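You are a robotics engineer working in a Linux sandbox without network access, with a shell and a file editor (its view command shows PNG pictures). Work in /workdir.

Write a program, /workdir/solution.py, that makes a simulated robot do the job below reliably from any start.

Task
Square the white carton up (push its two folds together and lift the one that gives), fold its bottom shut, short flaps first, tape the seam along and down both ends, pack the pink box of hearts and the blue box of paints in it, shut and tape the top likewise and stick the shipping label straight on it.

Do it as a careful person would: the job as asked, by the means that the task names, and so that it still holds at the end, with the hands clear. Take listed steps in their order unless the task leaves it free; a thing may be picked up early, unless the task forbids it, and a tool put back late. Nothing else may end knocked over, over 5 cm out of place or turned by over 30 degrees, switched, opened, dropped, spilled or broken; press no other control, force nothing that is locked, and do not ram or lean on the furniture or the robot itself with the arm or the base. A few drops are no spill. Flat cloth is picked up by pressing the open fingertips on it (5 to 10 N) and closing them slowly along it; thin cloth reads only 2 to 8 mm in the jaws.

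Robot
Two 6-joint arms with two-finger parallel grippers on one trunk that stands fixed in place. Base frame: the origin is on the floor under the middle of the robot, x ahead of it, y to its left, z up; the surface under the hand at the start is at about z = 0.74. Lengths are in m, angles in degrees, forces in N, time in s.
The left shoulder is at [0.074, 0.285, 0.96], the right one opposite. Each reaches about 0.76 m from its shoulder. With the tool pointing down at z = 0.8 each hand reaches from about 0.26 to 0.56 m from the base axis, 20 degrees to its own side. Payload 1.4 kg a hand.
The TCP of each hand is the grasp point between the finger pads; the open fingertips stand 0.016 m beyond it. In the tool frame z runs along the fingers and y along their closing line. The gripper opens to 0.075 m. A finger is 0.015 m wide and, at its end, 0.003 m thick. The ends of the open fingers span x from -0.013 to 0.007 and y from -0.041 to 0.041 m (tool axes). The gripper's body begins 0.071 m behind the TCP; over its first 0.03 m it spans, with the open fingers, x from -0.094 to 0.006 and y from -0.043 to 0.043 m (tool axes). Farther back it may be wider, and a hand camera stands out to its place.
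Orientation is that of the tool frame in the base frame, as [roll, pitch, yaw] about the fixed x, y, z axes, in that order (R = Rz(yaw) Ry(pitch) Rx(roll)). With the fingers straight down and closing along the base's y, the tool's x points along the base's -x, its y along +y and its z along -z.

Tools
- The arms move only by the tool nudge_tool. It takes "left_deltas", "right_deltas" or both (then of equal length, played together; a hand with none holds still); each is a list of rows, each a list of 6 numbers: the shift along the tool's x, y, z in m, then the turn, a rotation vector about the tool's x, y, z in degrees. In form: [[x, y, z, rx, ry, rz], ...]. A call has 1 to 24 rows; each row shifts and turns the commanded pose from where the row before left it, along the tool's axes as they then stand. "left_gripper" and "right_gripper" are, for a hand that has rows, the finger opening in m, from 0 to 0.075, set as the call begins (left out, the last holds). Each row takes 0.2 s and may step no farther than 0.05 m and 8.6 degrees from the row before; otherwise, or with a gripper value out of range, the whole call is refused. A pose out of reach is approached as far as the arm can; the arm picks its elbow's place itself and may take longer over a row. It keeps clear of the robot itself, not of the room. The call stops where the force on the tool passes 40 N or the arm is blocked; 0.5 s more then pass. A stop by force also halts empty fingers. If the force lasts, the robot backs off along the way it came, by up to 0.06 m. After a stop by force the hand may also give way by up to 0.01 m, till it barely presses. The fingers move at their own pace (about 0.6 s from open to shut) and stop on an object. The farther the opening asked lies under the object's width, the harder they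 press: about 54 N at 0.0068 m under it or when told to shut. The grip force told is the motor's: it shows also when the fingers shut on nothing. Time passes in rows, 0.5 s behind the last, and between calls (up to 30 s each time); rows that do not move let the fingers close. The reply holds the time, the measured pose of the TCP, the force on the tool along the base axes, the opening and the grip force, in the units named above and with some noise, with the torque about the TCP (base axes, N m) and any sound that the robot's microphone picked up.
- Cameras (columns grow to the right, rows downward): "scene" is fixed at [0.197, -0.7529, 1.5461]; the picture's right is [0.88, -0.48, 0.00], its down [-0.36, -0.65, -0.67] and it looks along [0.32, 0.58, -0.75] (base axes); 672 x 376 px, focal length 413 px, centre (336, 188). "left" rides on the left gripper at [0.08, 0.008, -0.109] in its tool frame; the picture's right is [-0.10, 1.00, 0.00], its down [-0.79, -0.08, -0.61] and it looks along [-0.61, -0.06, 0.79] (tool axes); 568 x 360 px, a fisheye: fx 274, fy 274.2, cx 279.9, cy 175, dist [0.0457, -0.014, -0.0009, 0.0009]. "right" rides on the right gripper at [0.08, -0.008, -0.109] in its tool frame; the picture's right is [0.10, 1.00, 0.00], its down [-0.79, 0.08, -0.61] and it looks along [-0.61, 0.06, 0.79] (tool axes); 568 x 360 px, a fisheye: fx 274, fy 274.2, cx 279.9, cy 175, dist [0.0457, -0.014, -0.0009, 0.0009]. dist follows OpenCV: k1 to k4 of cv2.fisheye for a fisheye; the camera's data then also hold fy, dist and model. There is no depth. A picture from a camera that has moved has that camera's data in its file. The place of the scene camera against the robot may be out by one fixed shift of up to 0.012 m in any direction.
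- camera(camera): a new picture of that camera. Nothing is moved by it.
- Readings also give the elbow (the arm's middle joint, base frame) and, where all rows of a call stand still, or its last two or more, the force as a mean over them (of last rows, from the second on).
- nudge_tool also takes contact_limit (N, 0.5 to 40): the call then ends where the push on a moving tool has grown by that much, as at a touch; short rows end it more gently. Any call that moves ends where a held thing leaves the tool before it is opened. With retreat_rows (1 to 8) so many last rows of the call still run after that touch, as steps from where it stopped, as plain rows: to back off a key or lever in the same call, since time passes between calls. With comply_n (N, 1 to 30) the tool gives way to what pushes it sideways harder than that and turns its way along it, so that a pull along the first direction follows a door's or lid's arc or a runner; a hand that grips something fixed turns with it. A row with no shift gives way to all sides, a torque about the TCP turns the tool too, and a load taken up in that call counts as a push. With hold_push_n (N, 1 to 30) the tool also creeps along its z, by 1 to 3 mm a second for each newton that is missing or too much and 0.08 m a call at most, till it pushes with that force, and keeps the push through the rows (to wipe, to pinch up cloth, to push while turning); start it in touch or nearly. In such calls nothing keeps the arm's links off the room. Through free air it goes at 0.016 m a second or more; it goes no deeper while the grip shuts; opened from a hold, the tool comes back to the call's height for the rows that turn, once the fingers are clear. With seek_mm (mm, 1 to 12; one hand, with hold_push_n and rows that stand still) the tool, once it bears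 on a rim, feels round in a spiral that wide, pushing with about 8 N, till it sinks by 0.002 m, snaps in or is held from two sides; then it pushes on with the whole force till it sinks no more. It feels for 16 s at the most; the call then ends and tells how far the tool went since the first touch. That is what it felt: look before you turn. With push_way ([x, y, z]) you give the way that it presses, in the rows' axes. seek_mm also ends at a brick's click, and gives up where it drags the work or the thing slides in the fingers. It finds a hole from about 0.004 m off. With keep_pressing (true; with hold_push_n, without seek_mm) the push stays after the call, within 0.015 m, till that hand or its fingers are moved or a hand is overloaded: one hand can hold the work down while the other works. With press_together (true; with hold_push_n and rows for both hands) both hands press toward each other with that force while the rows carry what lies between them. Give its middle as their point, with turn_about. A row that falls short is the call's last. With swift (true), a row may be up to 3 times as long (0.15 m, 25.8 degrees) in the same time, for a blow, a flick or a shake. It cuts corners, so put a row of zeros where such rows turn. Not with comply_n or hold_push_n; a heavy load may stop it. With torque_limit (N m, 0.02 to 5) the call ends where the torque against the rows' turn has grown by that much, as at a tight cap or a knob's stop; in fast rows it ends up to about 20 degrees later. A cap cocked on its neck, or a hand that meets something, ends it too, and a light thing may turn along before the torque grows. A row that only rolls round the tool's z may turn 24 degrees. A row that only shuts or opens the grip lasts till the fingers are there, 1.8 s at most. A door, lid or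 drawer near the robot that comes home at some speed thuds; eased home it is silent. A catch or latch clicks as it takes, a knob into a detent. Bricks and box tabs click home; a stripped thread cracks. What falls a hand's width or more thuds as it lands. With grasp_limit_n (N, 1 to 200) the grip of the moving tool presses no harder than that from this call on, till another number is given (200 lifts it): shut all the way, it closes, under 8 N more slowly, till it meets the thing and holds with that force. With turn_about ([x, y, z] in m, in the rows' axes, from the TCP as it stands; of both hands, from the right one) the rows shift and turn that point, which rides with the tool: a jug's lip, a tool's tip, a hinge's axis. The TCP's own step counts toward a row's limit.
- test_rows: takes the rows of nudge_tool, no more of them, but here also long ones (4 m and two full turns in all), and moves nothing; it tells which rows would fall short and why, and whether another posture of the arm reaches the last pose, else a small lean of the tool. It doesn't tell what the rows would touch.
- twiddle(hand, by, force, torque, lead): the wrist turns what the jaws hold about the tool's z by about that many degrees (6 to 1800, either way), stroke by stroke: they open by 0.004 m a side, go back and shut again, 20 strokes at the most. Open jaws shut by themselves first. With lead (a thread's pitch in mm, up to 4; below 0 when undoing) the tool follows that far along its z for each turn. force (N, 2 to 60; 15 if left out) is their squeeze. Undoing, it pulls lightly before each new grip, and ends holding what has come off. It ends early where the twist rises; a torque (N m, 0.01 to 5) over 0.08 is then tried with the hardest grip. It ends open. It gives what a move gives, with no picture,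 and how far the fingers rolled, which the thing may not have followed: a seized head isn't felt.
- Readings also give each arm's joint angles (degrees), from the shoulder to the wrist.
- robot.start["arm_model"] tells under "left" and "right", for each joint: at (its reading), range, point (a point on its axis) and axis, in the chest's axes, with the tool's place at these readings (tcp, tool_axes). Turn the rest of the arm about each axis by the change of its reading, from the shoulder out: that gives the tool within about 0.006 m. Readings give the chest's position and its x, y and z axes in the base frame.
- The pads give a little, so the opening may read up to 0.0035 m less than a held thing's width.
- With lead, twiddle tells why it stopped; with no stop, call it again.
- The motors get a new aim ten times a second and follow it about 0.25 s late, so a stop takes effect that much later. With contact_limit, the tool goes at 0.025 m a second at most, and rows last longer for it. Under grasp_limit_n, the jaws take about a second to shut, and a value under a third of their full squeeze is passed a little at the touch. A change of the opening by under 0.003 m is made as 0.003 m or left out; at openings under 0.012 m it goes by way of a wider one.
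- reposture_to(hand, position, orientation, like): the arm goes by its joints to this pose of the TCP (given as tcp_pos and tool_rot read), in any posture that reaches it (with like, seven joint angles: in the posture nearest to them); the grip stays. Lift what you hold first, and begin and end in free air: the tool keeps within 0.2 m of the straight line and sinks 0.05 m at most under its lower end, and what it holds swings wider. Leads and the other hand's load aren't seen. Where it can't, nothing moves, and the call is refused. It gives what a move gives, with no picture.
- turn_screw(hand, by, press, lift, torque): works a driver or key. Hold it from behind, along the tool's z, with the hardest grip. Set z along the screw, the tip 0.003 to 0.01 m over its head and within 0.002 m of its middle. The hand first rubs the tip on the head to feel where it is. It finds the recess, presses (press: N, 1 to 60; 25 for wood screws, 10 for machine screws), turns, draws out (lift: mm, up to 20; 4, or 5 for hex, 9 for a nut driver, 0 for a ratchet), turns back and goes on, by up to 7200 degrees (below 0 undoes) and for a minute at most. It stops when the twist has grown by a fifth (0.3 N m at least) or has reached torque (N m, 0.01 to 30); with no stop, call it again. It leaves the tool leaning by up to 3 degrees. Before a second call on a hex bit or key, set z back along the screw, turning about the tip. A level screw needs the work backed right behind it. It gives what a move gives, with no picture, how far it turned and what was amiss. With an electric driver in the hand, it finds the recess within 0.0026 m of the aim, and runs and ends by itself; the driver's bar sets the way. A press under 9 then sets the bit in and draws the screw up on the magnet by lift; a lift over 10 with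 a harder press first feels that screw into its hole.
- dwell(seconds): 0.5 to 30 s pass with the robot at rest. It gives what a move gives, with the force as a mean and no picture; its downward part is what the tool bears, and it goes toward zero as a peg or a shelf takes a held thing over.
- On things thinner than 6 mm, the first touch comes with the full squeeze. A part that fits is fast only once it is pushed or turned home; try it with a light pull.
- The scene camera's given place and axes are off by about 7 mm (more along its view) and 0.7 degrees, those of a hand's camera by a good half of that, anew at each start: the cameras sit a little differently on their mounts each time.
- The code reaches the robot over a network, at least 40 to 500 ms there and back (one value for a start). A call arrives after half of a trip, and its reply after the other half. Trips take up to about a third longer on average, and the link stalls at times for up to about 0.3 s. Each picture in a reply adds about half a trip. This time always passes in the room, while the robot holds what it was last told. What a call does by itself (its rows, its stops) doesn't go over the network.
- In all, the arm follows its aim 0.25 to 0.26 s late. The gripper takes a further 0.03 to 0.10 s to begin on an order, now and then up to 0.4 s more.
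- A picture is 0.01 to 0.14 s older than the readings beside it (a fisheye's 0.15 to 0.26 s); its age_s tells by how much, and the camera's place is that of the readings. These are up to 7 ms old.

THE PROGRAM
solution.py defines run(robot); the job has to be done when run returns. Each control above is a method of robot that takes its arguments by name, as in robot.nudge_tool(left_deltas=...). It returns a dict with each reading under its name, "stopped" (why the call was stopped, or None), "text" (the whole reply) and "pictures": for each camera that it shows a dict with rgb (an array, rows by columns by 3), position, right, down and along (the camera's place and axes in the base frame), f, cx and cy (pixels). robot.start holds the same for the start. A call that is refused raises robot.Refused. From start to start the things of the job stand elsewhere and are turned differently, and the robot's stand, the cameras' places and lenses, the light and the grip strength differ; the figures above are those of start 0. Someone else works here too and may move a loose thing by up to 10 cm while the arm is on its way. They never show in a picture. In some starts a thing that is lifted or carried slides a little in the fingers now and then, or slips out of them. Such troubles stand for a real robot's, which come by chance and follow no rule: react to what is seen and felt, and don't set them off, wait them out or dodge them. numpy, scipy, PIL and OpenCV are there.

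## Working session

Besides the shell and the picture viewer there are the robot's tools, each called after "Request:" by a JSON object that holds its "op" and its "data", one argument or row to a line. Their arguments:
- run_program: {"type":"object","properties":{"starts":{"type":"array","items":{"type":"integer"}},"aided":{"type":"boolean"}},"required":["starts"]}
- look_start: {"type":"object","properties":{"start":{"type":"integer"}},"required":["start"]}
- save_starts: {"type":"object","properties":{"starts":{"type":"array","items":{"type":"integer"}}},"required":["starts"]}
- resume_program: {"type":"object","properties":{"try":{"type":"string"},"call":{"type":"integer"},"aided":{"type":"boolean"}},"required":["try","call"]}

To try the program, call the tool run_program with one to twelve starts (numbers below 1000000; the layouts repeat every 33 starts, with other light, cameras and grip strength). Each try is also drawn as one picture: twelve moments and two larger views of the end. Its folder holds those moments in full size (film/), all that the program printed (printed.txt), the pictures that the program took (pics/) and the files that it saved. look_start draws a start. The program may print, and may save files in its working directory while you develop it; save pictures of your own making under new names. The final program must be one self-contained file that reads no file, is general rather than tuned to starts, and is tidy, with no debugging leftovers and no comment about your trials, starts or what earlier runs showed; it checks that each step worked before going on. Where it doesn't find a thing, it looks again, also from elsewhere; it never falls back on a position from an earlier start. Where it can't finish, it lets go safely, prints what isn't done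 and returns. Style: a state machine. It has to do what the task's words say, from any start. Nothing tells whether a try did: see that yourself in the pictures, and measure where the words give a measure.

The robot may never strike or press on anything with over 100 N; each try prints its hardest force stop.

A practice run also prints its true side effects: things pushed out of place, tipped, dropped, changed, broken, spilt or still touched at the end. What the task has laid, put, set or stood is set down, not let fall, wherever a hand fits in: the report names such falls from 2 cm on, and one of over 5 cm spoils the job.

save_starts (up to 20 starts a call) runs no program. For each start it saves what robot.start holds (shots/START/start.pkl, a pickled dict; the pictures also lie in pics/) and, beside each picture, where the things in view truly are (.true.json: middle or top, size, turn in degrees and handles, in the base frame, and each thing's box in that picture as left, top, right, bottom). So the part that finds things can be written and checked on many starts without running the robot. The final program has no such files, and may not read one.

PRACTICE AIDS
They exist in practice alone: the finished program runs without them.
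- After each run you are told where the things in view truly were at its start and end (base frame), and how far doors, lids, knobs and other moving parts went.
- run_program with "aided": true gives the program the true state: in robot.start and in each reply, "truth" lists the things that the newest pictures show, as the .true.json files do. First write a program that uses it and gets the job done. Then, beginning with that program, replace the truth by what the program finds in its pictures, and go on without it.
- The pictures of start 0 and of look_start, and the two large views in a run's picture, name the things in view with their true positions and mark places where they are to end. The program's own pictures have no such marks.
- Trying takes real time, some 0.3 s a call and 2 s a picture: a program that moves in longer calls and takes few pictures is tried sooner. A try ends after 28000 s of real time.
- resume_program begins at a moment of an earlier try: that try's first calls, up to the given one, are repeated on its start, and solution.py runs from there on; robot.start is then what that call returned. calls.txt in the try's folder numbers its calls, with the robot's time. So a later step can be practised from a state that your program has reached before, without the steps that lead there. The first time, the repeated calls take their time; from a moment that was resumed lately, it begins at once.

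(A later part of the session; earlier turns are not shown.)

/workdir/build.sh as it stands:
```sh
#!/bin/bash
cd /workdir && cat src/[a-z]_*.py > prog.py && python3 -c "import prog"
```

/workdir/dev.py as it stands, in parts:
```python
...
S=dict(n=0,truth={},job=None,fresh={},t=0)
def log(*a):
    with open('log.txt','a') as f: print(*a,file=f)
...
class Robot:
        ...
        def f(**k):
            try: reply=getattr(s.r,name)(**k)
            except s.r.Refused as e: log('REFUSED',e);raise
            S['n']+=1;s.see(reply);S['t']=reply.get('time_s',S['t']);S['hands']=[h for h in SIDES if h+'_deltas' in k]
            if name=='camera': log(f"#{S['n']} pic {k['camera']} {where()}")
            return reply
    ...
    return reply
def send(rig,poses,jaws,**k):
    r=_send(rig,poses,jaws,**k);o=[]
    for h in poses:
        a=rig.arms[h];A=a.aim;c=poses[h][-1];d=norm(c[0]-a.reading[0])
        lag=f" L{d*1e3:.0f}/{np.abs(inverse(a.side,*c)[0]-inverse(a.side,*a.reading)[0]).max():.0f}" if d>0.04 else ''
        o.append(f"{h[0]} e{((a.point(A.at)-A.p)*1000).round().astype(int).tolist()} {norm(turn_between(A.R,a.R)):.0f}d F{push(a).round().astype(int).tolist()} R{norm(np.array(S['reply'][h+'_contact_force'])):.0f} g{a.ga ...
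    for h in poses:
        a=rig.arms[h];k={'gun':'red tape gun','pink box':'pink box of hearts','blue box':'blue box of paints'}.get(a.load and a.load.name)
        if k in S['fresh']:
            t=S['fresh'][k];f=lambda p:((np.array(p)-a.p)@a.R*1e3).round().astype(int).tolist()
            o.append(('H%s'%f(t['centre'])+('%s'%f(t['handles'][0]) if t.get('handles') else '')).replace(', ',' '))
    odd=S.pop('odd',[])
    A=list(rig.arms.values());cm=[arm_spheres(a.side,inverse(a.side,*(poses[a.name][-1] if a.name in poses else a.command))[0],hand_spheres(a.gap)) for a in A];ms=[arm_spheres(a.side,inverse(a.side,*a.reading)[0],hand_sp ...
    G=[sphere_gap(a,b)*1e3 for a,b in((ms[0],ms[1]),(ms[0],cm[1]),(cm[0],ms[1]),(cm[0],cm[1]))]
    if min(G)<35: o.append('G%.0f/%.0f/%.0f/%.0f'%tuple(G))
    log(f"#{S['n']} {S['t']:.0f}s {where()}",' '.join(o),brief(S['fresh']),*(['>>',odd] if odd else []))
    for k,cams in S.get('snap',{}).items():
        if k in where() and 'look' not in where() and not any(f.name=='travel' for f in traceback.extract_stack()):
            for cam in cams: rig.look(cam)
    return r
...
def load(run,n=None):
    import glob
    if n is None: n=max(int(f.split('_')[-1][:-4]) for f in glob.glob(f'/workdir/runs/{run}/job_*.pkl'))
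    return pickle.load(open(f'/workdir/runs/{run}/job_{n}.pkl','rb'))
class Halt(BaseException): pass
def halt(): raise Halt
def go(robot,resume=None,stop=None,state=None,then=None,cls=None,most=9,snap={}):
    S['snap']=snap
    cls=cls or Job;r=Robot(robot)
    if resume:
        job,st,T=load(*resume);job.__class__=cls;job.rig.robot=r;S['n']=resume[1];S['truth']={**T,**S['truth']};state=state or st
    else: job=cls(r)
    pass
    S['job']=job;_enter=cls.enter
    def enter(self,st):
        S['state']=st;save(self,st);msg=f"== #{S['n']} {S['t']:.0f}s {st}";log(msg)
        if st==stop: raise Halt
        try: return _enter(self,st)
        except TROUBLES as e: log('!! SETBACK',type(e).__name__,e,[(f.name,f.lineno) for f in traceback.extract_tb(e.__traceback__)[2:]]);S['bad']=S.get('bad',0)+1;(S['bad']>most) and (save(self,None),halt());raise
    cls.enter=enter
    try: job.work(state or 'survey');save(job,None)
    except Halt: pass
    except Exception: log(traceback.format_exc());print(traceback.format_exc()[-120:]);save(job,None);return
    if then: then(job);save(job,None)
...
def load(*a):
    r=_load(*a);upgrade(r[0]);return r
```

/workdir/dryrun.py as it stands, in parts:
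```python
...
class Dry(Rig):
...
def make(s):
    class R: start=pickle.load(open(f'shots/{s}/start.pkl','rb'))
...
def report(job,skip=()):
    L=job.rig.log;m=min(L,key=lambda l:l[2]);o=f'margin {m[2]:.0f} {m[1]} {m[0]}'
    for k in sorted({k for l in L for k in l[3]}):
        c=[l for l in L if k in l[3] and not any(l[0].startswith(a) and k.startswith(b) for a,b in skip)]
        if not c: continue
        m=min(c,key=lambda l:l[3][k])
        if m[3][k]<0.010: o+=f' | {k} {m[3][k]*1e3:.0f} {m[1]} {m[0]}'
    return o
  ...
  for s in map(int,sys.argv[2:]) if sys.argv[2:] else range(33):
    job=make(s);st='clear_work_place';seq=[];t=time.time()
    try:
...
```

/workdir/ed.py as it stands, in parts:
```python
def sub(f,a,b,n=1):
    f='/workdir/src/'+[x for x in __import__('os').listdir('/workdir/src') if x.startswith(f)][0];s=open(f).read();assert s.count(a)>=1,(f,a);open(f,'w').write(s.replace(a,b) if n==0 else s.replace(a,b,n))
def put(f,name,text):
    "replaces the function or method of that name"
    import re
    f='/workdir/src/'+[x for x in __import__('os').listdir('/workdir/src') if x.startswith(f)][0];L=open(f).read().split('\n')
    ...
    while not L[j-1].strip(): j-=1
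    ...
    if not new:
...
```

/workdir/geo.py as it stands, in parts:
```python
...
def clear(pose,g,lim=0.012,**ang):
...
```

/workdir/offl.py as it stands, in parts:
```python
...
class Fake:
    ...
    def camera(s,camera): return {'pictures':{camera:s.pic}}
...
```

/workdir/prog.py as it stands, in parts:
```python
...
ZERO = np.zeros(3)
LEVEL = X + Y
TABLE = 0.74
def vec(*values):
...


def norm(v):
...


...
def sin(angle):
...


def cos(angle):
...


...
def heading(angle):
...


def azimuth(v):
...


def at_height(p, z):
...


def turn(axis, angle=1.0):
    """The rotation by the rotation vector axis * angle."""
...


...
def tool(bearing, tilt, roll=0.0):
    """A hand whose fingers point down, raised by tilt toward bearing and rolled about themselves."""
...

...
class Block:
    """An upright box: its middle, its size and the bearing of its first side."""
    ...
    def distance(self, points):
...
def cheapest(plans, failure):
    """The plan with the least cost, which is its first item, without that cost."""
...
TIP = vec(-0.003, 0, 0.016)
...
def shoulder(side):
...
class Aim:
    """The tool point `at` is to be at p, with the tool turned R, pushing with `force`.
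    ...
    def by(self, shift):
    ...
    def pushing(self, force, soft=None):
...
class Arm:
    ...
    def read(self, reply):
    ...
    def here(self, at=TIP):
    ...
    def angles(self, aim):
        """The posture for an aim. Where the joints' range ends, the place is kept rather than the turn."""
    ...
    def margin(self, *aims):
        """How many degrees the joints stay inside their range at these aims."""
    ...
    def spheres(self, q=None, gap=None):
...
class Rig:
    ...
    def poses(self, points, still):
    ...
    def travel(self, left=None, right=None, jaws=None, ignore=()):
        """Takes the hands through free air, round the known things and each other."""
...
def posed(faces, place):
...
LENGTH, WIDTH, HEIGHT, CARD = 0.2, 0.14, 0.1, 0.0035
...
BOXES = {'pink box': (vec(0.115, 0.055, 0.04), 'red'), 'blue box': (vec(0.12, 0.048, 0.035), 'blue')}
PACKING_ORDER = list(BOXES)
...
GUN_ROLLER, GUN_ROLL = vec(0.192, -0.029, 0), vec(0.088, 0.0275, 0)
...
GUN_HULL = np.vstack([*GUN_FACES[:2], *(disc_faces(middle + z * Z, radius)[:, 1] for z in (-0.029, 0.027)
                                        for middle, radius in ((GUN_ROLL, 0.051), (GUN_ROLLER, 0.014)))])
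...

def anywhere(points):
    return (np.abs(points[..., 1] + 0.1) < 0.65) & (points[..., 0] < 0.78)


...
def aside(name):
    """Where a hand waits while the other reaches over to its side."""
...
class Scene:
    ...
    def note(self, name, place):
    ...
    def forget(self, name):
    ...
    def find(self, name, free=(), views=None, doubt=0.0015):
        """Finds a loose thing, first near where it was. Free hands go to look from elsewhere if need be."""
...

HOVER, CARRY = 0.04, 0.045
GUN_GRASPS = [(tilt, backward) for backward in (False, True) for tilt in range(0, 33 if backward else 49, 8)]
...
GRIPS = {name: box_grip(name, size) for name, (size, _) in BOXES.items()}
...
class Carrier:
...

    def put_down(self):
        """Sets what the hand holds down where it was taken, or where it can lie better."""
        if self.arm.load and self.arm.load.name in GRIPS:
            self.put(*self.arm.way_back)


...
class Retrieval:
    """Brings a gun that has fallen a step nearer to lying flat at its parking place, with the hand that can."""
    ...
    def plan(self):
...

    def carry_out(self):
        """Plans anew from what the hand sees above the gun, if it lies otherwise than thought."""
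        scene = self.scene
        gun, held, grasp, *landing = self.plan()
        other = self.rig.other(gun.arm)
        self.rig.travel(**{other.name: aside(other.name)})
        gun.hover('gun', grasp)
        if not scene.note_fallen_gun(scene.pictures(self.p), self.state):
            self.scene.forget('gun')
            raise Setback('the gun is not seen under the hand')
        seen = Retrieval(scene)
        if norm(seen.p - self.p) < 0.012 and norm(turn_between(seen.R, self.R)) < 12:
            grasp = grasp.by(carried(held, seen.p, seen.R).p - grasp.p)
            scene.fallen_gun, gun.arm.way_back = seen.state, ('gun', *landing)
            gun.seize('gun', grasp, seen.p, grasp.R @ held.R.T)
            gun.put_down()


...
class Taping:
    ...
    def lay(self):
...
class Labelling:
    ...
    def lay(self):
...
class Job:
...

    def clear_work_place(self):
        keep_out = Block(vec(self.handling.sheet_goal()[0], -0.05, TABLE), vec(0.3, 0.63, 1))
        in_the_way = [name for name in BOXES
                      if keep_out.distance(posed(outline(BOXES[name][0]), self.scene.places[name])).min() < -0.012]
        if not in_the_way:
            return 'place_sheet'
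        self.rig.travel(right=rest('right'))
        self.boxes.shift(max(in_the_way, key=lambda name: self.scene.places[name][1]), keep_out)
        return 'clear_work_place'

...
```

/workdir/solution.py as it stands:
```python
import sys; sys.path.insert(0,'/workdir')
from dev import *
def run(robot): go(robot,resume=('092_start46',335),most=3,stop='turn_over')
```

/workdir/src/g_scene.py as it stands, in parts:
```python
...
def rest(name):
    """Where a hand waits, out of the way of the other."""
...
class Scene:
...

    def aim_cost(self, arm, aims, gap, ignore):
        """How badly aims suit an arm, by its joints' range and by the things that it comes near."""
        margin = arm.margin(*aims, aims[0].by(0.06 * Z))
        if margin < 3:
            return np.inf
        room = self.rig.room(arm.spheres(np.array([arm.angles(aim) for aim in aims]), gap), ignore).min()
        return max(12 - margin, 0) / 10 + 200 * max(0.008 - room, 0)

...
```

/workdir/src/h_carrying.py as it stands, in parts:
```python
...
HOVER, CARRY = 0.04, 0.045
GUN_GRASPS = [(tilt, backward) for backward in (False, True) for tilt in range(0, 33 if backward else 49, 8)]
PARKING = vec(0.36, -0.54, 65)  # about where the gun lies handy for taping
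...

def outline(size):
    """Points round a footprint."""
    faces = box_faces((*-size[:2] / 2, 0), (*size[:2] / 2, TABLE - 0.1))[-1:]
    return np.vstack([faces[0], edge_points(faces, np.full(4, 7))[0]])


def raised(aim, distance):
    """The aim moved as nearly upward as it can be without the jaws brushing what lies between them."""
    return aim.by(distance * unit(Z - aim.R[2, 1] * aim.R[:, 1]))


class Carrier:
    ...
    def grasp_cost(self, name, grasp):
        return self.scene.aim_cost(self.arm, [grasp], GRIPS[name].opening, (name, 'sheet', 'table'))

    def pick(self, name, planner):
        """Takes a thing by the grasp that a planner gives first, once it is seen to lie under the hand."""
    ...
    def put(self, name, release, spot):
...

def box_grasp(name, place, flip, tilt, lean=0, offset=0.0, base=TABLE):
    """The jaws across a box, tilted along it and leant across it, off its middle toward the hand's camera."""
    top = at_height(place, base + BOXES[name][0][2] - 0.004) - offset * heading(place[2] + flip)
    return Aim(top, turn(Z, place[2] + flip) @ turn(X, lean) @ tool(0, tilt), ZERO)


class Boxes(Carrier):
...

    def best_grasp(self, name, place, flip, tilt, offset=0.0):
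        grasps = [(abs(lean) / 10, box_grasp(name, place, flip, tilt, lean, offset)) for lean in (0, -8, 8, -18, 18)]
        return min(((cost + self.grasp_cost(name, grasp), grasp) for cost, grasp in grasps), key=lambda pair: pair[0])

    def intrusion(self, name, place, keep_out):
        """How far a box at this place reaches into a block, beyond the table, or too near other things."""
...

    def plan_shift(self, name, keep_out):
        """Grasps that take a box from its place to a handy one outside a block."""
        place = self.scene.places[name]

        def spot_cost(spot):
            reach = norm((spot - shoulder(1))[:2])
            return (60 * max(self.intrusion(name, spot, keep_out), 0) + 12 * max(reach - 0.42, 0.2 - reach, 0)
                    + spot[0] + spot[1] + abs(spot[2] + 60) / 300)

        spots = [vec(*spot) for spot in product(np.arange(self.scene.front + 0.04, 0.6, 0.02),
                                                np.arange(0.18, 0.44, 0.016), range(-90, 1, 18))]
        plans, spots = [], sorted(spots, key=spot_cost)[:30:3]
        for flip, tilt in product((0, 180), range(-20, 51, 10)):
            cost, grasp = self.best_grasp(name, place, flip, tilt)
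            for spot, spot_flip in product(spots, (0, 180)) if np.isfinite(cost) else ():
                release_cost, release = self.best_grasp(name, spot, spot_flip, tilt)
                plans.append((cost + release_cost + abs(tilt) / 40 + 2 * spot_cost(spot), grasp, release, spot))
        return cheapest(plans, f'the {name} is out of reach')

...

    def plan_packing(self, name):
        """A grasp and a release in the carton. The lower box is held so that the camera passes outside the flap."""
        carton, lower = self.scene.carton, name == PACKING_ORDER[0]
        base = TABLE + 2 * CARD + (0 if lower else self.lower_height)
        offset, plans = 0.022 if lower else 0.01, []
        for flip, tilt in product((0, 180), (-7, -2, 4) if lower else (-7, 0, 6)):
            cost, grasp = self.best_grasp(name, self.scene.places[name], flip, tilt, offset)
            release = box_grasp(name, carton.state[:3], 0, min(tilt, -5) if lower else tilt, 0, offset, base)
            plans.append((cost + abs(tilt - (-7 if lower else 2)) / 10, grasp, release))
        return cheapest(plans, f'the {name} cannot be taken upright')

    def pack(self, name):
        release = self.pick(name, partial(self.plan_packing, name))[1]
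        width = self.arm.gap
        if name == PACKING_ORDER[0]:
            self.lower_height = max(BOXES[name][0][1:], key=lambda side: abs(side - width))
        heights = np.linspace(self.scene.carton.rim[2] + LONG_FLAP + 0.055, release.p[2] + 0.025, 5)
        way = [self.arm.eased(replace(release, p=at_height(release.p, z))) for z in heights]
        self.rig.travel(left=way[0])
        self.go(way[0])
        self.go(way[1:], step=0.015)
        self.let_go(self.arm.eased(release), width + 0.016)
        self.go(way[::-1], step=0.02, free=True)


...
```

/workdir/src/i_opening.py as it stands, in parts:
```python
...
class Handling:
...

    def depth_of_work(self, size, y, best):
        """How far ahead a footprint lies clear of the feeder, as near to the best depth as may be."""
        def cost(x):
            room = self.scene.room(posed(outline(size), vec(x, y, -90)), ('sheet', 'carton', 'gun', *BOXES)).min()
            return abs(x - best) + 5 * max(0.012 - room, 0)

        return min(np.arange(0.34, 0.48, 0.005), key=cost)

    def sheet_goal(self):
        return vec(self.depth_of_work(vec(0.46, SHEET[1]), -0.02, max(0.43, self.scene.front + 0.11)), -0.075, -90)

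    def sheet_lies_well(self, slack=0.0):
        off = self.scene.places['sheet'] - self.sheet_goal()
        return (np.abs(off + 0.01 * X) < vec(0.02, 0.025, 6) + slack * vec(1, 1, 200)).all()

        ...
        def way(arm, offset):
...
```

```bash
cd /workdir && python3 - <<'E'
from ed import *
put('h','box_grasp','''
def box_grasp(name, place, flip, tilt, offset, lean=0, skew=0, base=TABLE):
    """The jaws across a box, tilted along it and leant across it, off its middle toward the hand's camera.

    Jaws that come askew turn the box as they shut.
    """
    top = at_height(place, base + BOXES[name][0][2] - 0.004) - offset * heading(place[2] + flip)
    return Aim(top, turn(Z, place[2] + flip + skew) @ turn(X, lean) @ tool(0, tilt), ZERO)
''')
put('h','best_grasp','''
    def best_grasp(self, name, place, flip, tilt, offset, skews=(0,)):
        grasps = [(abs(lean) / 10 + abs(skew) / 8, box_grasp(name, place, flip, tilt, offset, lean, skew))
                  for lean, skew in product((0, -8, 8, -18, 18), skews)]
        return min(((cost + self.grasp_cost(name, grasp), grasp) for cost, grasp in grasps), key=lambda pair: pair[0])

    def keep_out(self):
        return Block(vec(self.scene.sheet_goal()[0], -0.05, TABLE), vec(0.3, 0.63, 1))

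    def is_in_the_way(self, name):
        return self.keep_out().distance(posed(outline(BOXES[name][0]), self.scene.places[name])).min() < -0.012

    def lies_handy(self, name):
        return min(cost for cost, _, _ in self.upright_grasps(name)) < 4
''')
put('h','plan_shift','''
    def plan_shift(self, name):
        """Grasps that take a box from its place to a handy one out of the way. A far one is taken by its end."""
        place, keep_out = self.scene.places[name], self.keep_out()

        def spot_cost(spot):
            reach = norm((spot - shoulder(1))[:2])
            return (60 * max(self.intrusion(name, spot, keep_out), 0) + 12 * max(reach - 0.42, 0.2 - reach, 0)
                    + spot[0] + spot[1] + abs(spot[2] + 60) / 300)

        spots = [vec(*spot) for spot in product(np.arange(self.scene.front + 0.04, 0.6, 0.02),
                                                np.arange(0.18, 0.44, 0.016), range(-90, 1, 18))]
        plans, spots = [], sorted(spots, key=spot_cost)[:30:3]
        for flip, (tilt, offset) in product((0, 180), BOX_HOLDS):
            cost, grasp = self.best_grasp(name, place, flip, tilt, offset, range(-32, 33, 8) if offset else (0,))
            for spot, spot_flip in product(spots, (0, 180)) if np.isfinite(cost) else ():
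                release_cost, release = self.best_grasp(name, spot, spot_flip, tilt, offset)
                plans.append((cost + release_cost + abs(tilt) / 40 + 30 * offset + 2 * spot_cost(spot), grasp, release, spot))
        return cheapest(plans, f'the {name} is out of reach')
''')
put('h','shift','''
    def shift(self, name):
        self.rig.travel(right=rest('right'))
        self.put(name, *self.pick(name, partial(self.plan_shift, name))[1:])

    def upright_grasps(self, name):
        """Costs and grasps, each with its tilt and offset. The lower box's lets the camera pass outside the flap."""
        tilts, offset = ((-7, -2, 4), 0.022) if name == PACKING_ORDER[0] else ((0, 6, -7), 0.01)
        for flip, tilt in product((0, 180), tilts):
            cost, grasp = self.best_grasp(name, self.scene.places[name], flip, tilt, offset)
            yield cost + abs(tilt - tilts[0]) / 10, grasp, (tilt, offset)
''')
put('h','plan_packing','''
    def plan_packing(self, name):
        """A grasp, and a release in the carton."""
        grasp, (tilt, offset) = cheapest(self.upright_grasps(name), f'the {name} cannot be taken upright')
        tilt, under = (min(tilt, -5), 0) if name == PACKING_ORDER[0] else (tilt, self.lower_height)
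        return grasp, box_grasp(name, self.scene.carton.state[:3], 0, tilt, offset, base=TABLE + 2 * CARD + under)
''')
sub('h','''        release = self.pick(name, partial(self.plan_packing, name))[1]
''','''        self.rig.travel(right=rest('right'))
        release = self.pick(name, partial(self.plan_packing, name))[1]
''')
sub('h','''GUN_GRASPS = ''','''BOX_HOLDS = [*product(range(-20, 51, 10), [0]), *product((42, 48, 54), [0.045])]  # tilts and offsets
GUN_GRASPS = ''')
put('z','clear_work_place','''
    def clear_work_place(self):
        awkward = [name for name in BOXES if self.boxes.is_in_the_way(name) or not self.boxes.lies_handy(name)]
        if not awkward:
            return 'place_sheet'
        self.boxes.shift(max(awkward, key=lambda name: self.scene.places[name][1]))
        return 'clear_work_place'
''')
sub('z','''        self.rig.travel(right=rest('right'))
        self.boxes.pack(name)
''','''        if not self.boxes.lies_handy(name):
            self.boxes.shift(name)
            return 'pack'
        self.boxes.pack(name)
''')
# move the work places to the scene
import re
s=open('src/i_opening.py').read()
a=s.index('    def depth_of_work');b=s.index('    def sheet_lies_well')
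block=s[a:b];s=s[:a]+s[b:]
s=s.replace('self.sheet_goal()','self.scene.sheet_goal()').replace('self.depth_of_work','self.scene.depth_of_work')
open('src/i_opening.py','w').write(s)
sub('g','    def aim_cost(',block.replace('self.scene.','self.')+'    def aim_cost(')
sub('z','self.handling.sheet_goal()','self.scene.sheet_goal()',0)
s=open('src/g_scene.py').read();h=open('src/h_carrying.py').read()
a=h.index('def outline(size)');b=h.index('def raised(')
sub('e','def anywhere(',h[a:b]+'def anywhere(');open('src/h_carrying.py','w').write(h[:a]+h[b:])
E
./build.sh; grep -n "\.shift(" src/*.py | head; sed -i 's/^    job.rig.obstacles\[.leaflet.\]=lf/&\n    prog.Taping.cut=lambda s,a:s.rig.move(right=s.roller(a-0.05,0.11,26),free=True)/' dryrun.py
(timeout 550 python3 dryrun.py place_sheet $(seq 0 16) > /tmp/d1 2>&1 & timeout 550 python3 dryrun.py place_sheet $(seq 17 32) > /tmp/d2 2>&1; wait; cat /tmp/d1 /tmp/d2 | cut -c1-200)
```

```text
src/z_job.py:31:        self.boxes.shift(max(awkward, key=lambda name: self.scene.places[name][1]))
src/z_job.py:68:            self.look_at_tube(self.handling.shift(self.scene.carton, goal))
src/z_job.py:94:        self.look_from_above(self.handling.shift(carton, self.handling.closing_place(carton.stance)))
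src/z_job.py:161:            self.look_at_carton(self.handling.shift(self.scene.carton, goal))
src/z_job.py:173:            self.boxes.shift(name)
src/z_job.py:183:            self.look_at_carton(self.handling.shift(self.scene.carton, vec(*place)), 2)
0 7s 2 -1 [0.2  0.39] [  0.38  -0.32 -59.51] [  0.4    0.32 -90.  ] [  0.28   0.32 -36.  ] margin 30 r shift:1826 | blue box 10 l let_go:1755
1 7s 2 -1 [0.2  0.49] [   0.45   -0.17 -120.31] [  0.28   0.34 -54.  ] [  0.24   0.2  -90.  ] margin 27 l seize:1748
2 4s 2 -1 [0.25 0.35] [  0.51  -0.25 -58.  ] [0.49 0.31 0.  ] [0.33 0.29 0.  ] margin 16 l seize:1748
3 7s 2 -1 [0.23 0.52] [  0.43  -0.14 -90.  ] [  0.39   0.34 -54.  ] [  0.29   0.34 -72.  ] margin 30 r shift:1826
4 6s 2 -1 [0.26 0.54] [  0.49  -0.17 -79.  ] [  0.42   0.34 -54.  ] [  0.32   0.34 -72.  ] margin 25 l seize:1748
5 7s 2 -1 [0.15 0.52] [  0.35  -0.14 -63.  ] [  0.35   0.36 -54.  ] [  0.25   0.36 -54.  ] margin 28 l let_go:1752 | blue box 9 l let_go:1755 | label 9 l seize:1748
6 6s 2 -1 [0.19 0.36] [  0.38  -0.25 -94.  ] [  0.47   0.31 -18.  ] [  0.27   0.31 -18.  ] margin 27 l put:1760
7 6s 2 -1 [0.25 0.42] [  0.4   -0.31 -64.  ] [  0.41   0.34 -54.  ] [  0.31   0.34 -72.  ] margin 21 l seize:1748
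8 4s 2 -1 [0.28 0.52] [  0.48  -0.18 -86.  ] [  0.44   0.34 -54.  ] [  0.34   0.34 -72.  ] margin 16 l seize:1748
9 9s 2 -1 [0.3  0.54] [   0.49   -0.11 -112.03] [  0.36   0.4  -72.  ] [  0.46   0.36 -72.  ] margin 22 l seize:1748
10 4s 1 -1 [0.29 0.54] [   0.45   -0.14 -106.57] [  0.45   0.44 -54.  ] [  0.43   0.33 136.48] margin 27 l seize:1748
11 4s 1 -1 [0.25 0.54] [  0.38  -0.11 -74.91] [  0.31   0.34 -72.  ] [  0.42   0.39 121.68] margin 30 r shift:1826
12 8s 2 -1 [0.22 0.52] [  0.44  -0.22 -89.  ] [  0.38   0.34 -54.  ] [  0.28   0.34 -72.  ] margin 30 l hover:1735
13 6s 2 -1 [0.27 0.4 ] [  0.44  -0.2  -65.  ] [  0.47   0.32 -90.  ] [  0.35   0.32 -36.  ] margin 25 l seize:1748 | blue box 10 l let_go:1755
14 6s 2 -1 [0.32 0.52] [  0.49  -0.08 -33.  ] [  0.46   0.36 -72.  ] [  0.38   0.34 -72.  ] margin 26 l seize:1748 | blue box 9 l let_go:1755
15 5s 2 -1 [0.34 0.4 ] [  0.52  -0.23 -98.68] [  0.54   0.32 -90.  ] [  0.42   0.32 -36.  ] margin 17 l put:1760
16 9s 2 -1 [0.28 0.42] [  0.48  -0.24 -90.  ] [  0.34   0.34 -72.  ] [  0.44   0.34 -54.  ] margin 12 l hover:1735
17 5s 2 -1 [0.34 0.49] [   0.47   -0.12 -101.35] [  0.4    0.34 -72.  ] [  0.46   0.42 -54.  ] margin 8 l seize:1748 | label -29 l seize:1741 | leaflet 1 l seize:1741 | pink box -9 l let_go:1752
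18 7s 2 -1 [0.25 0.49] [  0.38  -0.19 -93.44] [  0.41   0.34 -54.  ] [  0.31   0.34 -72.  ] margin 25 l seize:1748
19 7s 2 -1 [0.18 0.47] [  0.38  -0.19 -90.  ] [  0.36   0.34 -54.  ] [  0.26   0.34 -54.  ] margin 29 l let_go:1752 | blue box 9 l let_go:1755
20 6s 2 -1 [0.35 0.39] [  0.52  -0.18 -90.  ] [  0.55   0.32 -90.  ] [  0.43   0.32 -36.  ] margin 14 l seize:1748 | blue box 10 l let_go:1755
21 4s 1 -1 [0.32 0.5 ] [   0.46   -0.19 -100.  ] [  0.4    0.42 -54.  ] [  0.44   0.3  175.  ] margin 25 l seize:1748
22 6s 2 -1 [0.24 0.43] [  0.34  -0.14 -73.  ] [  0.4    0.34 -54.  ] [  0.3    0.34 -72.  ] margin 26 l seize:1748
23 6s 2 -1 [0.3  0.34] [  0.48  -0.37 -62.53] [0.52 0.29 0.  ] [0.38 0.29 0.  ] margin 15 l put:1760
24 6s 2 -1 [0.31 0.42] [  0.5   -0.24 -95.  ] [  0.47   0.34 -54.  ] [  0.37   0.34 -72.  ] margin 14 l seize:1748
25 8s 2 -1 [0.2  0.46] [   0.36   -0.27 -119.  ] [  0.38   0.34 -54.  ] [  0.28   0.34 -54.  ] margin 30 r shift:1826 | blue box 9 l let_go:1755
26 6s 2 -1 [0.3 0.5] [   0.5    -0.19 -115.42] [  0.44   0.36 -72.  ] [  0.36   0.34 -72.  ] margin 30 r shift:1826 | blue box 9 l let_go:1755
27 9s 2 -1 [0.19 0.38] [  0.42  -0.24 -15.95] [  0.41   0.32 -36.  ] [  0.27   0.32 -36.  ] margin 15 l hover:1735
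28 4s 2 -1 [0.31 0.42] [  0.4   -0.26 -82.  ] [  0.47   0.34 -54.  ] [  0.37   0.34 -72.  ] margin 17 l seize:1748
29 6s 2 -1 [0.29 0.45] [  0.48  -0.23 -83.  ] [  0.45   0.34 -54.  ] [  0.35   0.34 -72.  ] margin 30 r shift:1826
30 4s 2 -1 [0.22 0.52] [  0.5  -0.2 -62. ] [  0.38   0.34 -54.  ] [  0.28   0.34 -72.  ] margin 30 r shift:1826
31 6s 2 -1 [0.2  0.46] [   0.39   -0.2  -139.  ] [  0.36   0.34 -54.  ] [  0.26   0.34 -72.  ] margin 27 l let_go:1752
32 4s 2 -1 [0.28 0.42] [  0.48  -0.24 -90.  ] [  0.44   0.34 -54.  ] [  0.34   0.34 -72.  ] margin 18 l seize:1748
```

```bash
cd /workdir && python3 - <<'E'
from dryrun import *
job=make(17);print(job.scene.places,job.rig.obstacles['leaflet'])
T=lay.load(17);print({k:(t['centre'],t.get('yaw')) for k,t in T.items() if 'flap' not in k and 'wall' not in k})
st=pickle.load(open('shots/17/start.pkl','rb'))['pictures']
im=np.vstack([cv2.resize(st['scene']['rgb'],(1136,636)),np.hstack([st['left']['rgb'],st['right']['rgb']])]);cv2.imwrite('v/a.png',im[...,::-1])
E
```

```text
{'sheet': array([   0.467,   -0.115, -101.348]), 'gun': array([ 0.594, -0.518, 31.454]), 'label': array([ 0.638,  0.212, 22.815]), 'pink box': array([  0.478,   0.169, 156.253]), 'blue box': array([  0.712,   0.009, 100.743])} Block(middle=array([ 0.829, -0.057,  0.74 ]), size=array([0.143, 0.42 , 0.54 ]), bearing=np.float64(0.6401265949556534))Traceback (most recent call last):
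  File "<stdin>", line 3, in <module>
KeyError: 'centre'
```

View /workdir/v/a.png

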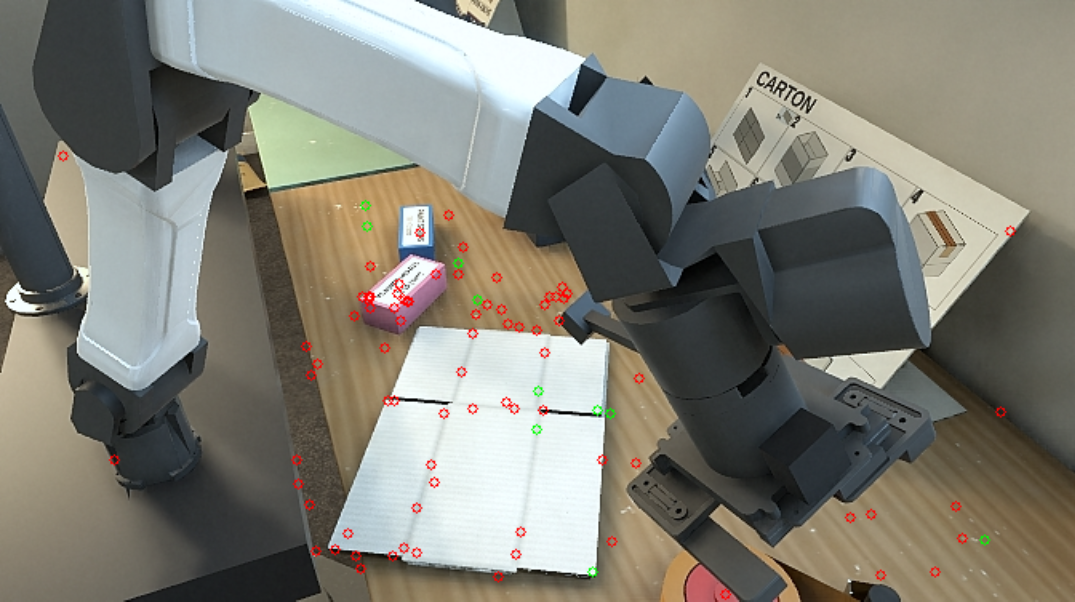

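```bash
cd /workdir && python3 - <<'E'
from dryrun import *
st=pickle.load(open('shots/17/start.pkl','rb'))['pictures']
cv2.imwrite('v/a.png',cv2.resize(st['scene']['rgb'],(1008,564))[...,::-1])
job=make(17);B=job.boxes;sc=job.scene;sc.note('pink box',vec(0.4,0.34,-72))
for hand in ('left','right'):
  B.arm=job.rig.arms[hand];o=[]
  for flip,tilt,skew,lean,off in product((0,180),(42,48,54,60),range(-48,49,8),(0,-8,8,-18,18,-28,28),(0.045,0.052)):
    g=box_grasp('blue box',sc.places['blue box'],flip,tilt,off,lean,skew)
    m=B.arm.margin(g,g.by(0.06*Z))
    if m>3:
        sp=B.arm.spheres(B.arm.angles(g),0.075)[6:]
        r={k:round(1e3*(b.distance(sp[:,:3])-sp[:,3]).min()) for k,b in job.rig.obstacles.items() if k in('label','leaflet','table')}
        o.append((min(r['label'],r['leaflet'],r['table']+6),flip,tilt,skew,lean,off,round(m),r))
  for x in sorted(o,key=lambda x:-x[0])[:8]: print(hand,x)
  print([max([x[0] for x in o if abs(x[3])==k],default=None) for k in range(0,49,8)])
E
```

```text
left (15, 180, 48, 48, 8, 0.052, 3, {'table': 11, 'label': 15, 'leaflet': 18})
left (12, 180, 54, 48, 0, 0.045, 9, {'table': 6, 'label': 15, 'leaflet': 17})
left (12, 180, 54, 48, 0, 0.052, 11, {'table': 6, 'label': 14, 'leaflet': 18})
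left (12, 180, 54, 48, -8, 0.045, 7, {'table': 6, 'label': 14, 'leaflet': 17})
left (12, 180, 54, 48, 8, 0.045, 12, {'table': 6, 'label': 15, 'leaflet': 16})
left (12, 180, 54, 48, 8, 0.052, 13, {'table': 6, 'label': 14, 'leaflet': 18})
left (11, 180, 54, 48, 18, 0.045, 14, {'table': 5, 'label': 15, 'leaflet': 17})
left (11, 180, 54, 48, 18, 0.052, 16, {'table': 5, 'label': 14, 'leaflet': 18})
[-42, -42, -42, -27, -9, 4, 15]
right (-6, 0, 54, -48, -28, 0.045, 10, {'table': -1, 'label': 129, 'leaflet': -6})
right (-6, 0, 60, -48, -28, 0.045, 15, {'table': -7, 'label': 136, 'leaflet': -6})
right (-7, 0, 48, -48, -28, 0.052, 3, {'table': -1, 'label': 130, 'leaflet': -7})
right (-7, 0, 54, -48, -28, 0.052, 10, {'table': -1, 'label': 136, 'leaflet': -7})
right (-7, 0, 60, -48, -28, 0.052, 15, {'table': -7, 'label': 143, 'leaflet': -7})
right (-8, 0, 54, -40, -28, 0.045, 8, {'table': -1, 'label': 138, 'leaflet': -8})
right (-8, 0, 60, -48, -18, 0.045, 9, {'table': -9, 'label': 145, 'leaflet': -8})
right (-8, 0, 60, -40, -28, 0.045, 12, {'table': -7, 'label': 146, 'leaflet': -8})
[None, None, None, None, -9, -8, -6]
```

View /workdir/v/a.png

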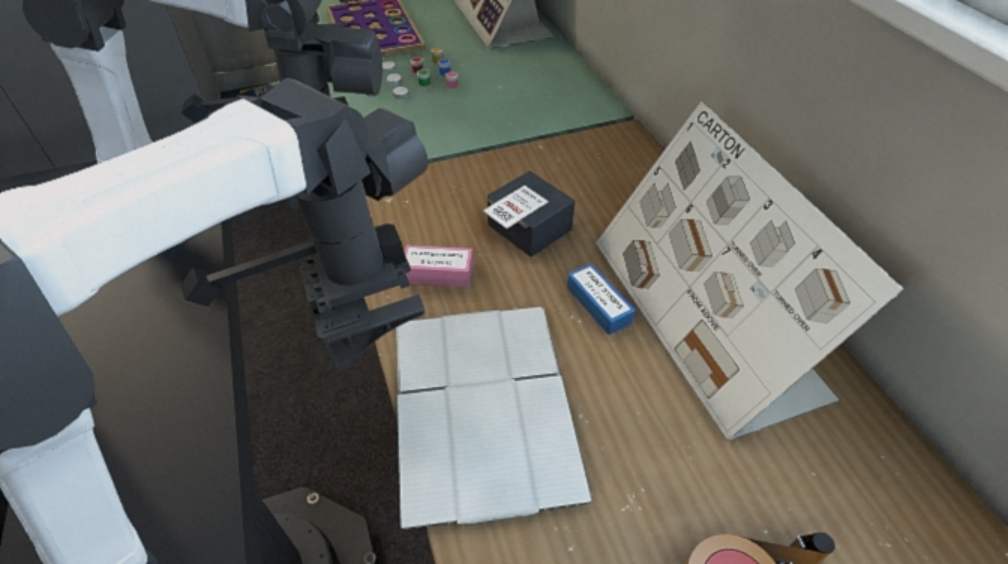

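```bash
cd /workdir && python3 - <<'E'
from ed import *
sub('h','''    def put_down(self):''','''    def rake(self, name, hull, middles):
        """Lays the shut fingers over the far upper edge of a thing that cannot be taken, and draws it nearer.

        The thing is given by points on its hull; the fingers pass over one of the middles.
        """
        arm, plans = self.arm, []
        for middle, swing, tilt, roll in product(middles, (-12, 0, 12), (42, 50, 58, 66), (90, -90)):
            bearing = azimuth(middle - shoulder(arm.side)) + swing
            way, crossed = heading(bearing), hull[np.abs((hull - middle) @ heading(bearing + 90)) < 0.012]
            aim = Aim(crossed[np.argmax(crossed @ (cos(tilt) * way + sin(tilt) * Z))], tool(bearing, tilt, roll), TIP - 0.02 * Z)
            cost = self.scene.aim_cost(arm, [aim, aim.by(-RAKED * way)], 0, (name, 'sheet'))
            plans.append((cost + (tilt + abs(swing)) / 20, aim, way))
        aim, way = cheapest(plans, f'the {name} is out of reach')
        self.rig.travel(**{arm.name: aim.by(0.04 * Z)}, jaws={arm.name: 0})
        self.go(aim.by(0.016 * Z), times=2)
        self.go(aim.pushing(-2.5 * Z), gain=0)
        self.go(aim.by(-RAKED * way).pushing(-(2.5 + GRIPS[name].load.weight / 2) * (Z + way)), gain=0, step=0.01)
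        self.go(arm.here().by(0.06 * Z), free=True)
        self.scene.places[name] = self.scene.places[name] - RAKED / 2 * way

    def put_down(self):''')
sub('h','HOVER, CARRY = 0.04, 0.045','HOVER, CARRY, RAKED = 0.04, 0.045, 0.08')
sub('h','''        place, keep_out = self.scene.places[name], self.keep_out()
''','''        keep_out = self.keep_out()
''')
sub('h','''        for flip, (tilt, offset) in product((0, 180), BOX_HOLDS):
            cost, grasp = self.best_grasp(name, place, flip, tilt, offset, range(-32, 33, 8) if offset else (0,))
''','''        for cost, grasp, tilt, offset in self.tilted_grasps(name):
''')
sub('h','''    def plan_shift(self, name):
        """Grasps that take a box from its place to a handy one out of the way. A far one is taken by its end."""
''','''    def tilted_grasps(self, name):
        """Costs and grasps, each with its tilt and offset. A far box is taken by its end."""
        return [(*self.best_grasp(name, self.scene.places[name], flip, tilt, offset, (0, -14, 14) if offset else (0,)),
                 tilt, offset) for flip, (tilt, offset) in product((0, 180), BOX_HOLDS)]

    def plan_shift(self, name):
        """Grasps that take a box from its place to a handy one out of the way."""
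''')
sub('h','''        self.rig.travel(right=rest('right'))
        self.put(name, *self.pick(name, partial(self.plan_shift, name))[1:])
''','''        place, size = self.scene.places[name], BOXES[name][0]
        self.rig.travel(right=rest('right'))
        if norm((place - shoulder(1))[:2]) < 0.55 or min(each[0] for each in self.tilted_grasps(name)) < 4.5:
            return self.put(name, *self.pick(name, partial(self.plan_shift, name))[1:])
        self.rake(name, posed(outline(size), place) * LEVEL + (TABLE + size[2]) * Z, posed(np.outer((-0.035, 0, 0.035), X), place))
        self.scene.find(name, [self.arm])
''')
sub('h','''    def carry_out(self):
        """Plans anew from what the hand sees above the gun, if it lies otherwise than thought."""
        scene = self.scene
        gun, held, grasp, *landing = self.plan()
''','''    def rake(self):
        roll = self.p + self.R @ GUN_ROLL
        gun, other = sorted(self.guns.values(), key=lambda each: norm(roll - shoulder(each.arm.side)))
        self.rig.travel(**{other.arm.name: aside(other.arm.name)})
        gun.rake('gun', self.p + GUN_HULL @ self.R.T, [roll])
        self.scene.forget('gun')

    def carry_out(self):
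        """Plans anew from what the hand sees above the gun, if it lies otherwise than thought."""
        scene = self.scene
        try:
            gun, held, grasp, *landing = self.plan()
        except OutOfReach:
            return self.rake()
''')
s=open('dev.py').read()
s=s.replace("def send(rig,poses,jaws,**k):\n    r=_send(rig,poses,jaws,**k);o=[]","""def dropping(rig,poses,jaws,**k):
    "practice: lets the gun go in the n-th free carrying move"
    a=rig.right
    if S.get('drop') is not None and 'right' in poses and a.load and a.load.name=='gun' and any(f.name in('travel','cut') for f in traceback.extract_stack()) and len(poses['right'])>9:
        S['drop']-=len(poses['right'])-3
        if S['drop']<0:
            n=len(poses['right'])-3+S['drop']+1;S['drop']=None
            _send(rig,{h:w[:n] for h,w in poses.items()},jaws,**k);_send(rig,{'right':[a.command]*2},{'right':0.04});_send(rig,{'right':[a.command]*3},{'right':0});log('   DROPPED at',a.p)
            return 'stopped in row 1 (right hand): the held thing left the tool'
    return _send(rig,poses,jaws,**k)
def send(rig,poses,jaws,**k):
    r=dropping(rig,poses,jaws,**k);o=[]""")
s=s.replace("most=9,snap={}):\n    S['snap']=snap","most=9,snap={},drop=None):\n    S['snap']=snap;S['drop']=drop and int(np.random.default_rng(int(abs(robot.start['right_tcp_pos'][1]*1e4+robot.start['left_tcp_pos'][0]*1e4))).integers(*drop))")
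open('dev.py','w').write(s)
E
./build.sh; cat > t47.py <<'E'
from dryrun import *
job=make(17);st='clear_work_place'
for k in range(4):
    st=job.enter(st);print(st,job.scene.places['blue box'],report(job,[('seize','blue'),('seize','pink')]));job.rig.log.clear() if st!='place_sheet' else 0
    if st=='place_sheet':break
import dev
job,st,T=dev.load('102_start46',351);job.rig.__class__=Dry;job.rig.log=[]
Retrieval(job.scene).carry_out();print([(l[0],l[1],round(l[2]),min(l[3].items(),key=lambda x:x[1])) for l in job.rig.log])
E
python3 t47.py; for r in 101_start49 101_start51; do grep -E "put:|up_right_wall|cut:" runs/$r/log.txt | cut -c1-50 | head -14; done
```

```text
clear_work_place [  0.712   0.009 100.743] margin 24 l seize:1748 | table 1 l let_go:1752
clear_work_place [  0.673   0.016 100.743] margin 11 l rake:1782 | blue box -9 l rake:1782 | label 9 l rake:1783 | leaflet -2 l rake:1781
clear_work_place [  0.636   0.031 100.743] margin 18 l rake:1782 | blue box -19 l rake:1782 | label 9 l rake:1782
clear_work_place [  0.48    0.388 -54.   ] margin 5 l seize:1748 | label -9 l seize:1741 | table -1 l let_go:1752
[('rake:2006', 'r', 51, ('table', np.float64(0.22688429045339784))), ('rake:1780', 'l', 23, ('gun', np.float64(0.018023405222223017))), ('rake:1781', 'l', 23, ('gun', np.float64(-0.006379177632081172))), ('rake:1781', 'l', 23, ('gun', np.float64(-0.005742288769400854))), ('rake:1782', 'l', 23, ('gun', np.float64(-0.021742288769401007))), ('rake:1783', 'l', 21, ('gun', np.float64(-0.02174228876940123))), ('rake:1784', 'l', 21, ('gun', np.float64(-0.0016945281763905903)))]
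#38 69s shift/put:1728 l e[-1 -1 -1] 0d F[0 0 1] R
#57 101s shift/put:1728 l e[-2 4 -1] 1d F[0 -1 0] 
#202 362s turn_round/put:1728 r e[0 1 -3] 0d F[0 0
#230 410s lay/up_right_wall:2397 r e[0 -2 1] 0d F[
#231 412s up_right_wall/roll:2391 r e[0 -1 -4] 0d 
#232 413s up_right_wall/roll:2391 r e[2 0 7] 1d F[
#233 414s up_right_wall/roll:2391 r e[-1 0 0] 0d F
#234 416s up_right_wall/roll:2391 r e[-2 -3 -2] 1d
#235 418s up_right_wall/roll:2391 r e[-1 -2 -2] 0d
#236 419s up_right_wall/roll:2391 r e[-1 -2 -2] 0d
#237 421s up_right_wall/roll:2391 r e[-1 0 -1] 0d 
#239 424s up_right_wall/roll:2391 r e[-2 4 -5] 1d 
#240 426s up_right_wall/roll:2391 r e[1 -6 -5] 2d 
#241 429s up_right_wall/roll:2391 r e[2 5 -4] 1d F
#38 71s shift/put:1728 l e[-1 2 -1] 0d F[0 -1 3] R
#56 107s shift/put:1728 l e[-2 0 -1] 0d F[0 0 1] R
#204 395s turn_round/put:1728 r e[-1 2 -3] 1d F[0 
#232 445s lay/up_right_wall:2397 r e[0 -1 4] 0d F[
#233 447s up_right_wall/roll:2391 r e[-1 -1 0] 0d 
#234 449s up_right_wall/roll:2391 r e[0 -1 1] 0d F
#235 450s up_right_wall/roll:2391 r e[-1 0 1] 1d F
#236 452s up_right_wall/roll:2391 r e[1 -1 0] 0d F
#237 454s up_right_wall/roll:2391 r e[0 -1 -1] 0d 
#238 456s up_right_wall/roll:2391 r e[-1 -1 -2] 0d
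#239 457s up_right_wall/roll:2391 r e[0 3 5] 1d F[
#241 461s up_right_wall/roll:2391 r e[-2 6 -4] 1d 
#242 463s up_right_wall/roll:2391 r e[-2 -3 -5] 1d
#243 465s up_right_wall/roll:2391 r e[2 3 -5] 1d F
```

```bash
cd /workdir && ./rs "" "" "most=6,drop=(0,190)" && cat solution.py
```

```text
import sys; sys.path.insert(0,'/workdir')
from dev import *
def run(robot): go(robot,most=6,drop=(0,190))
```

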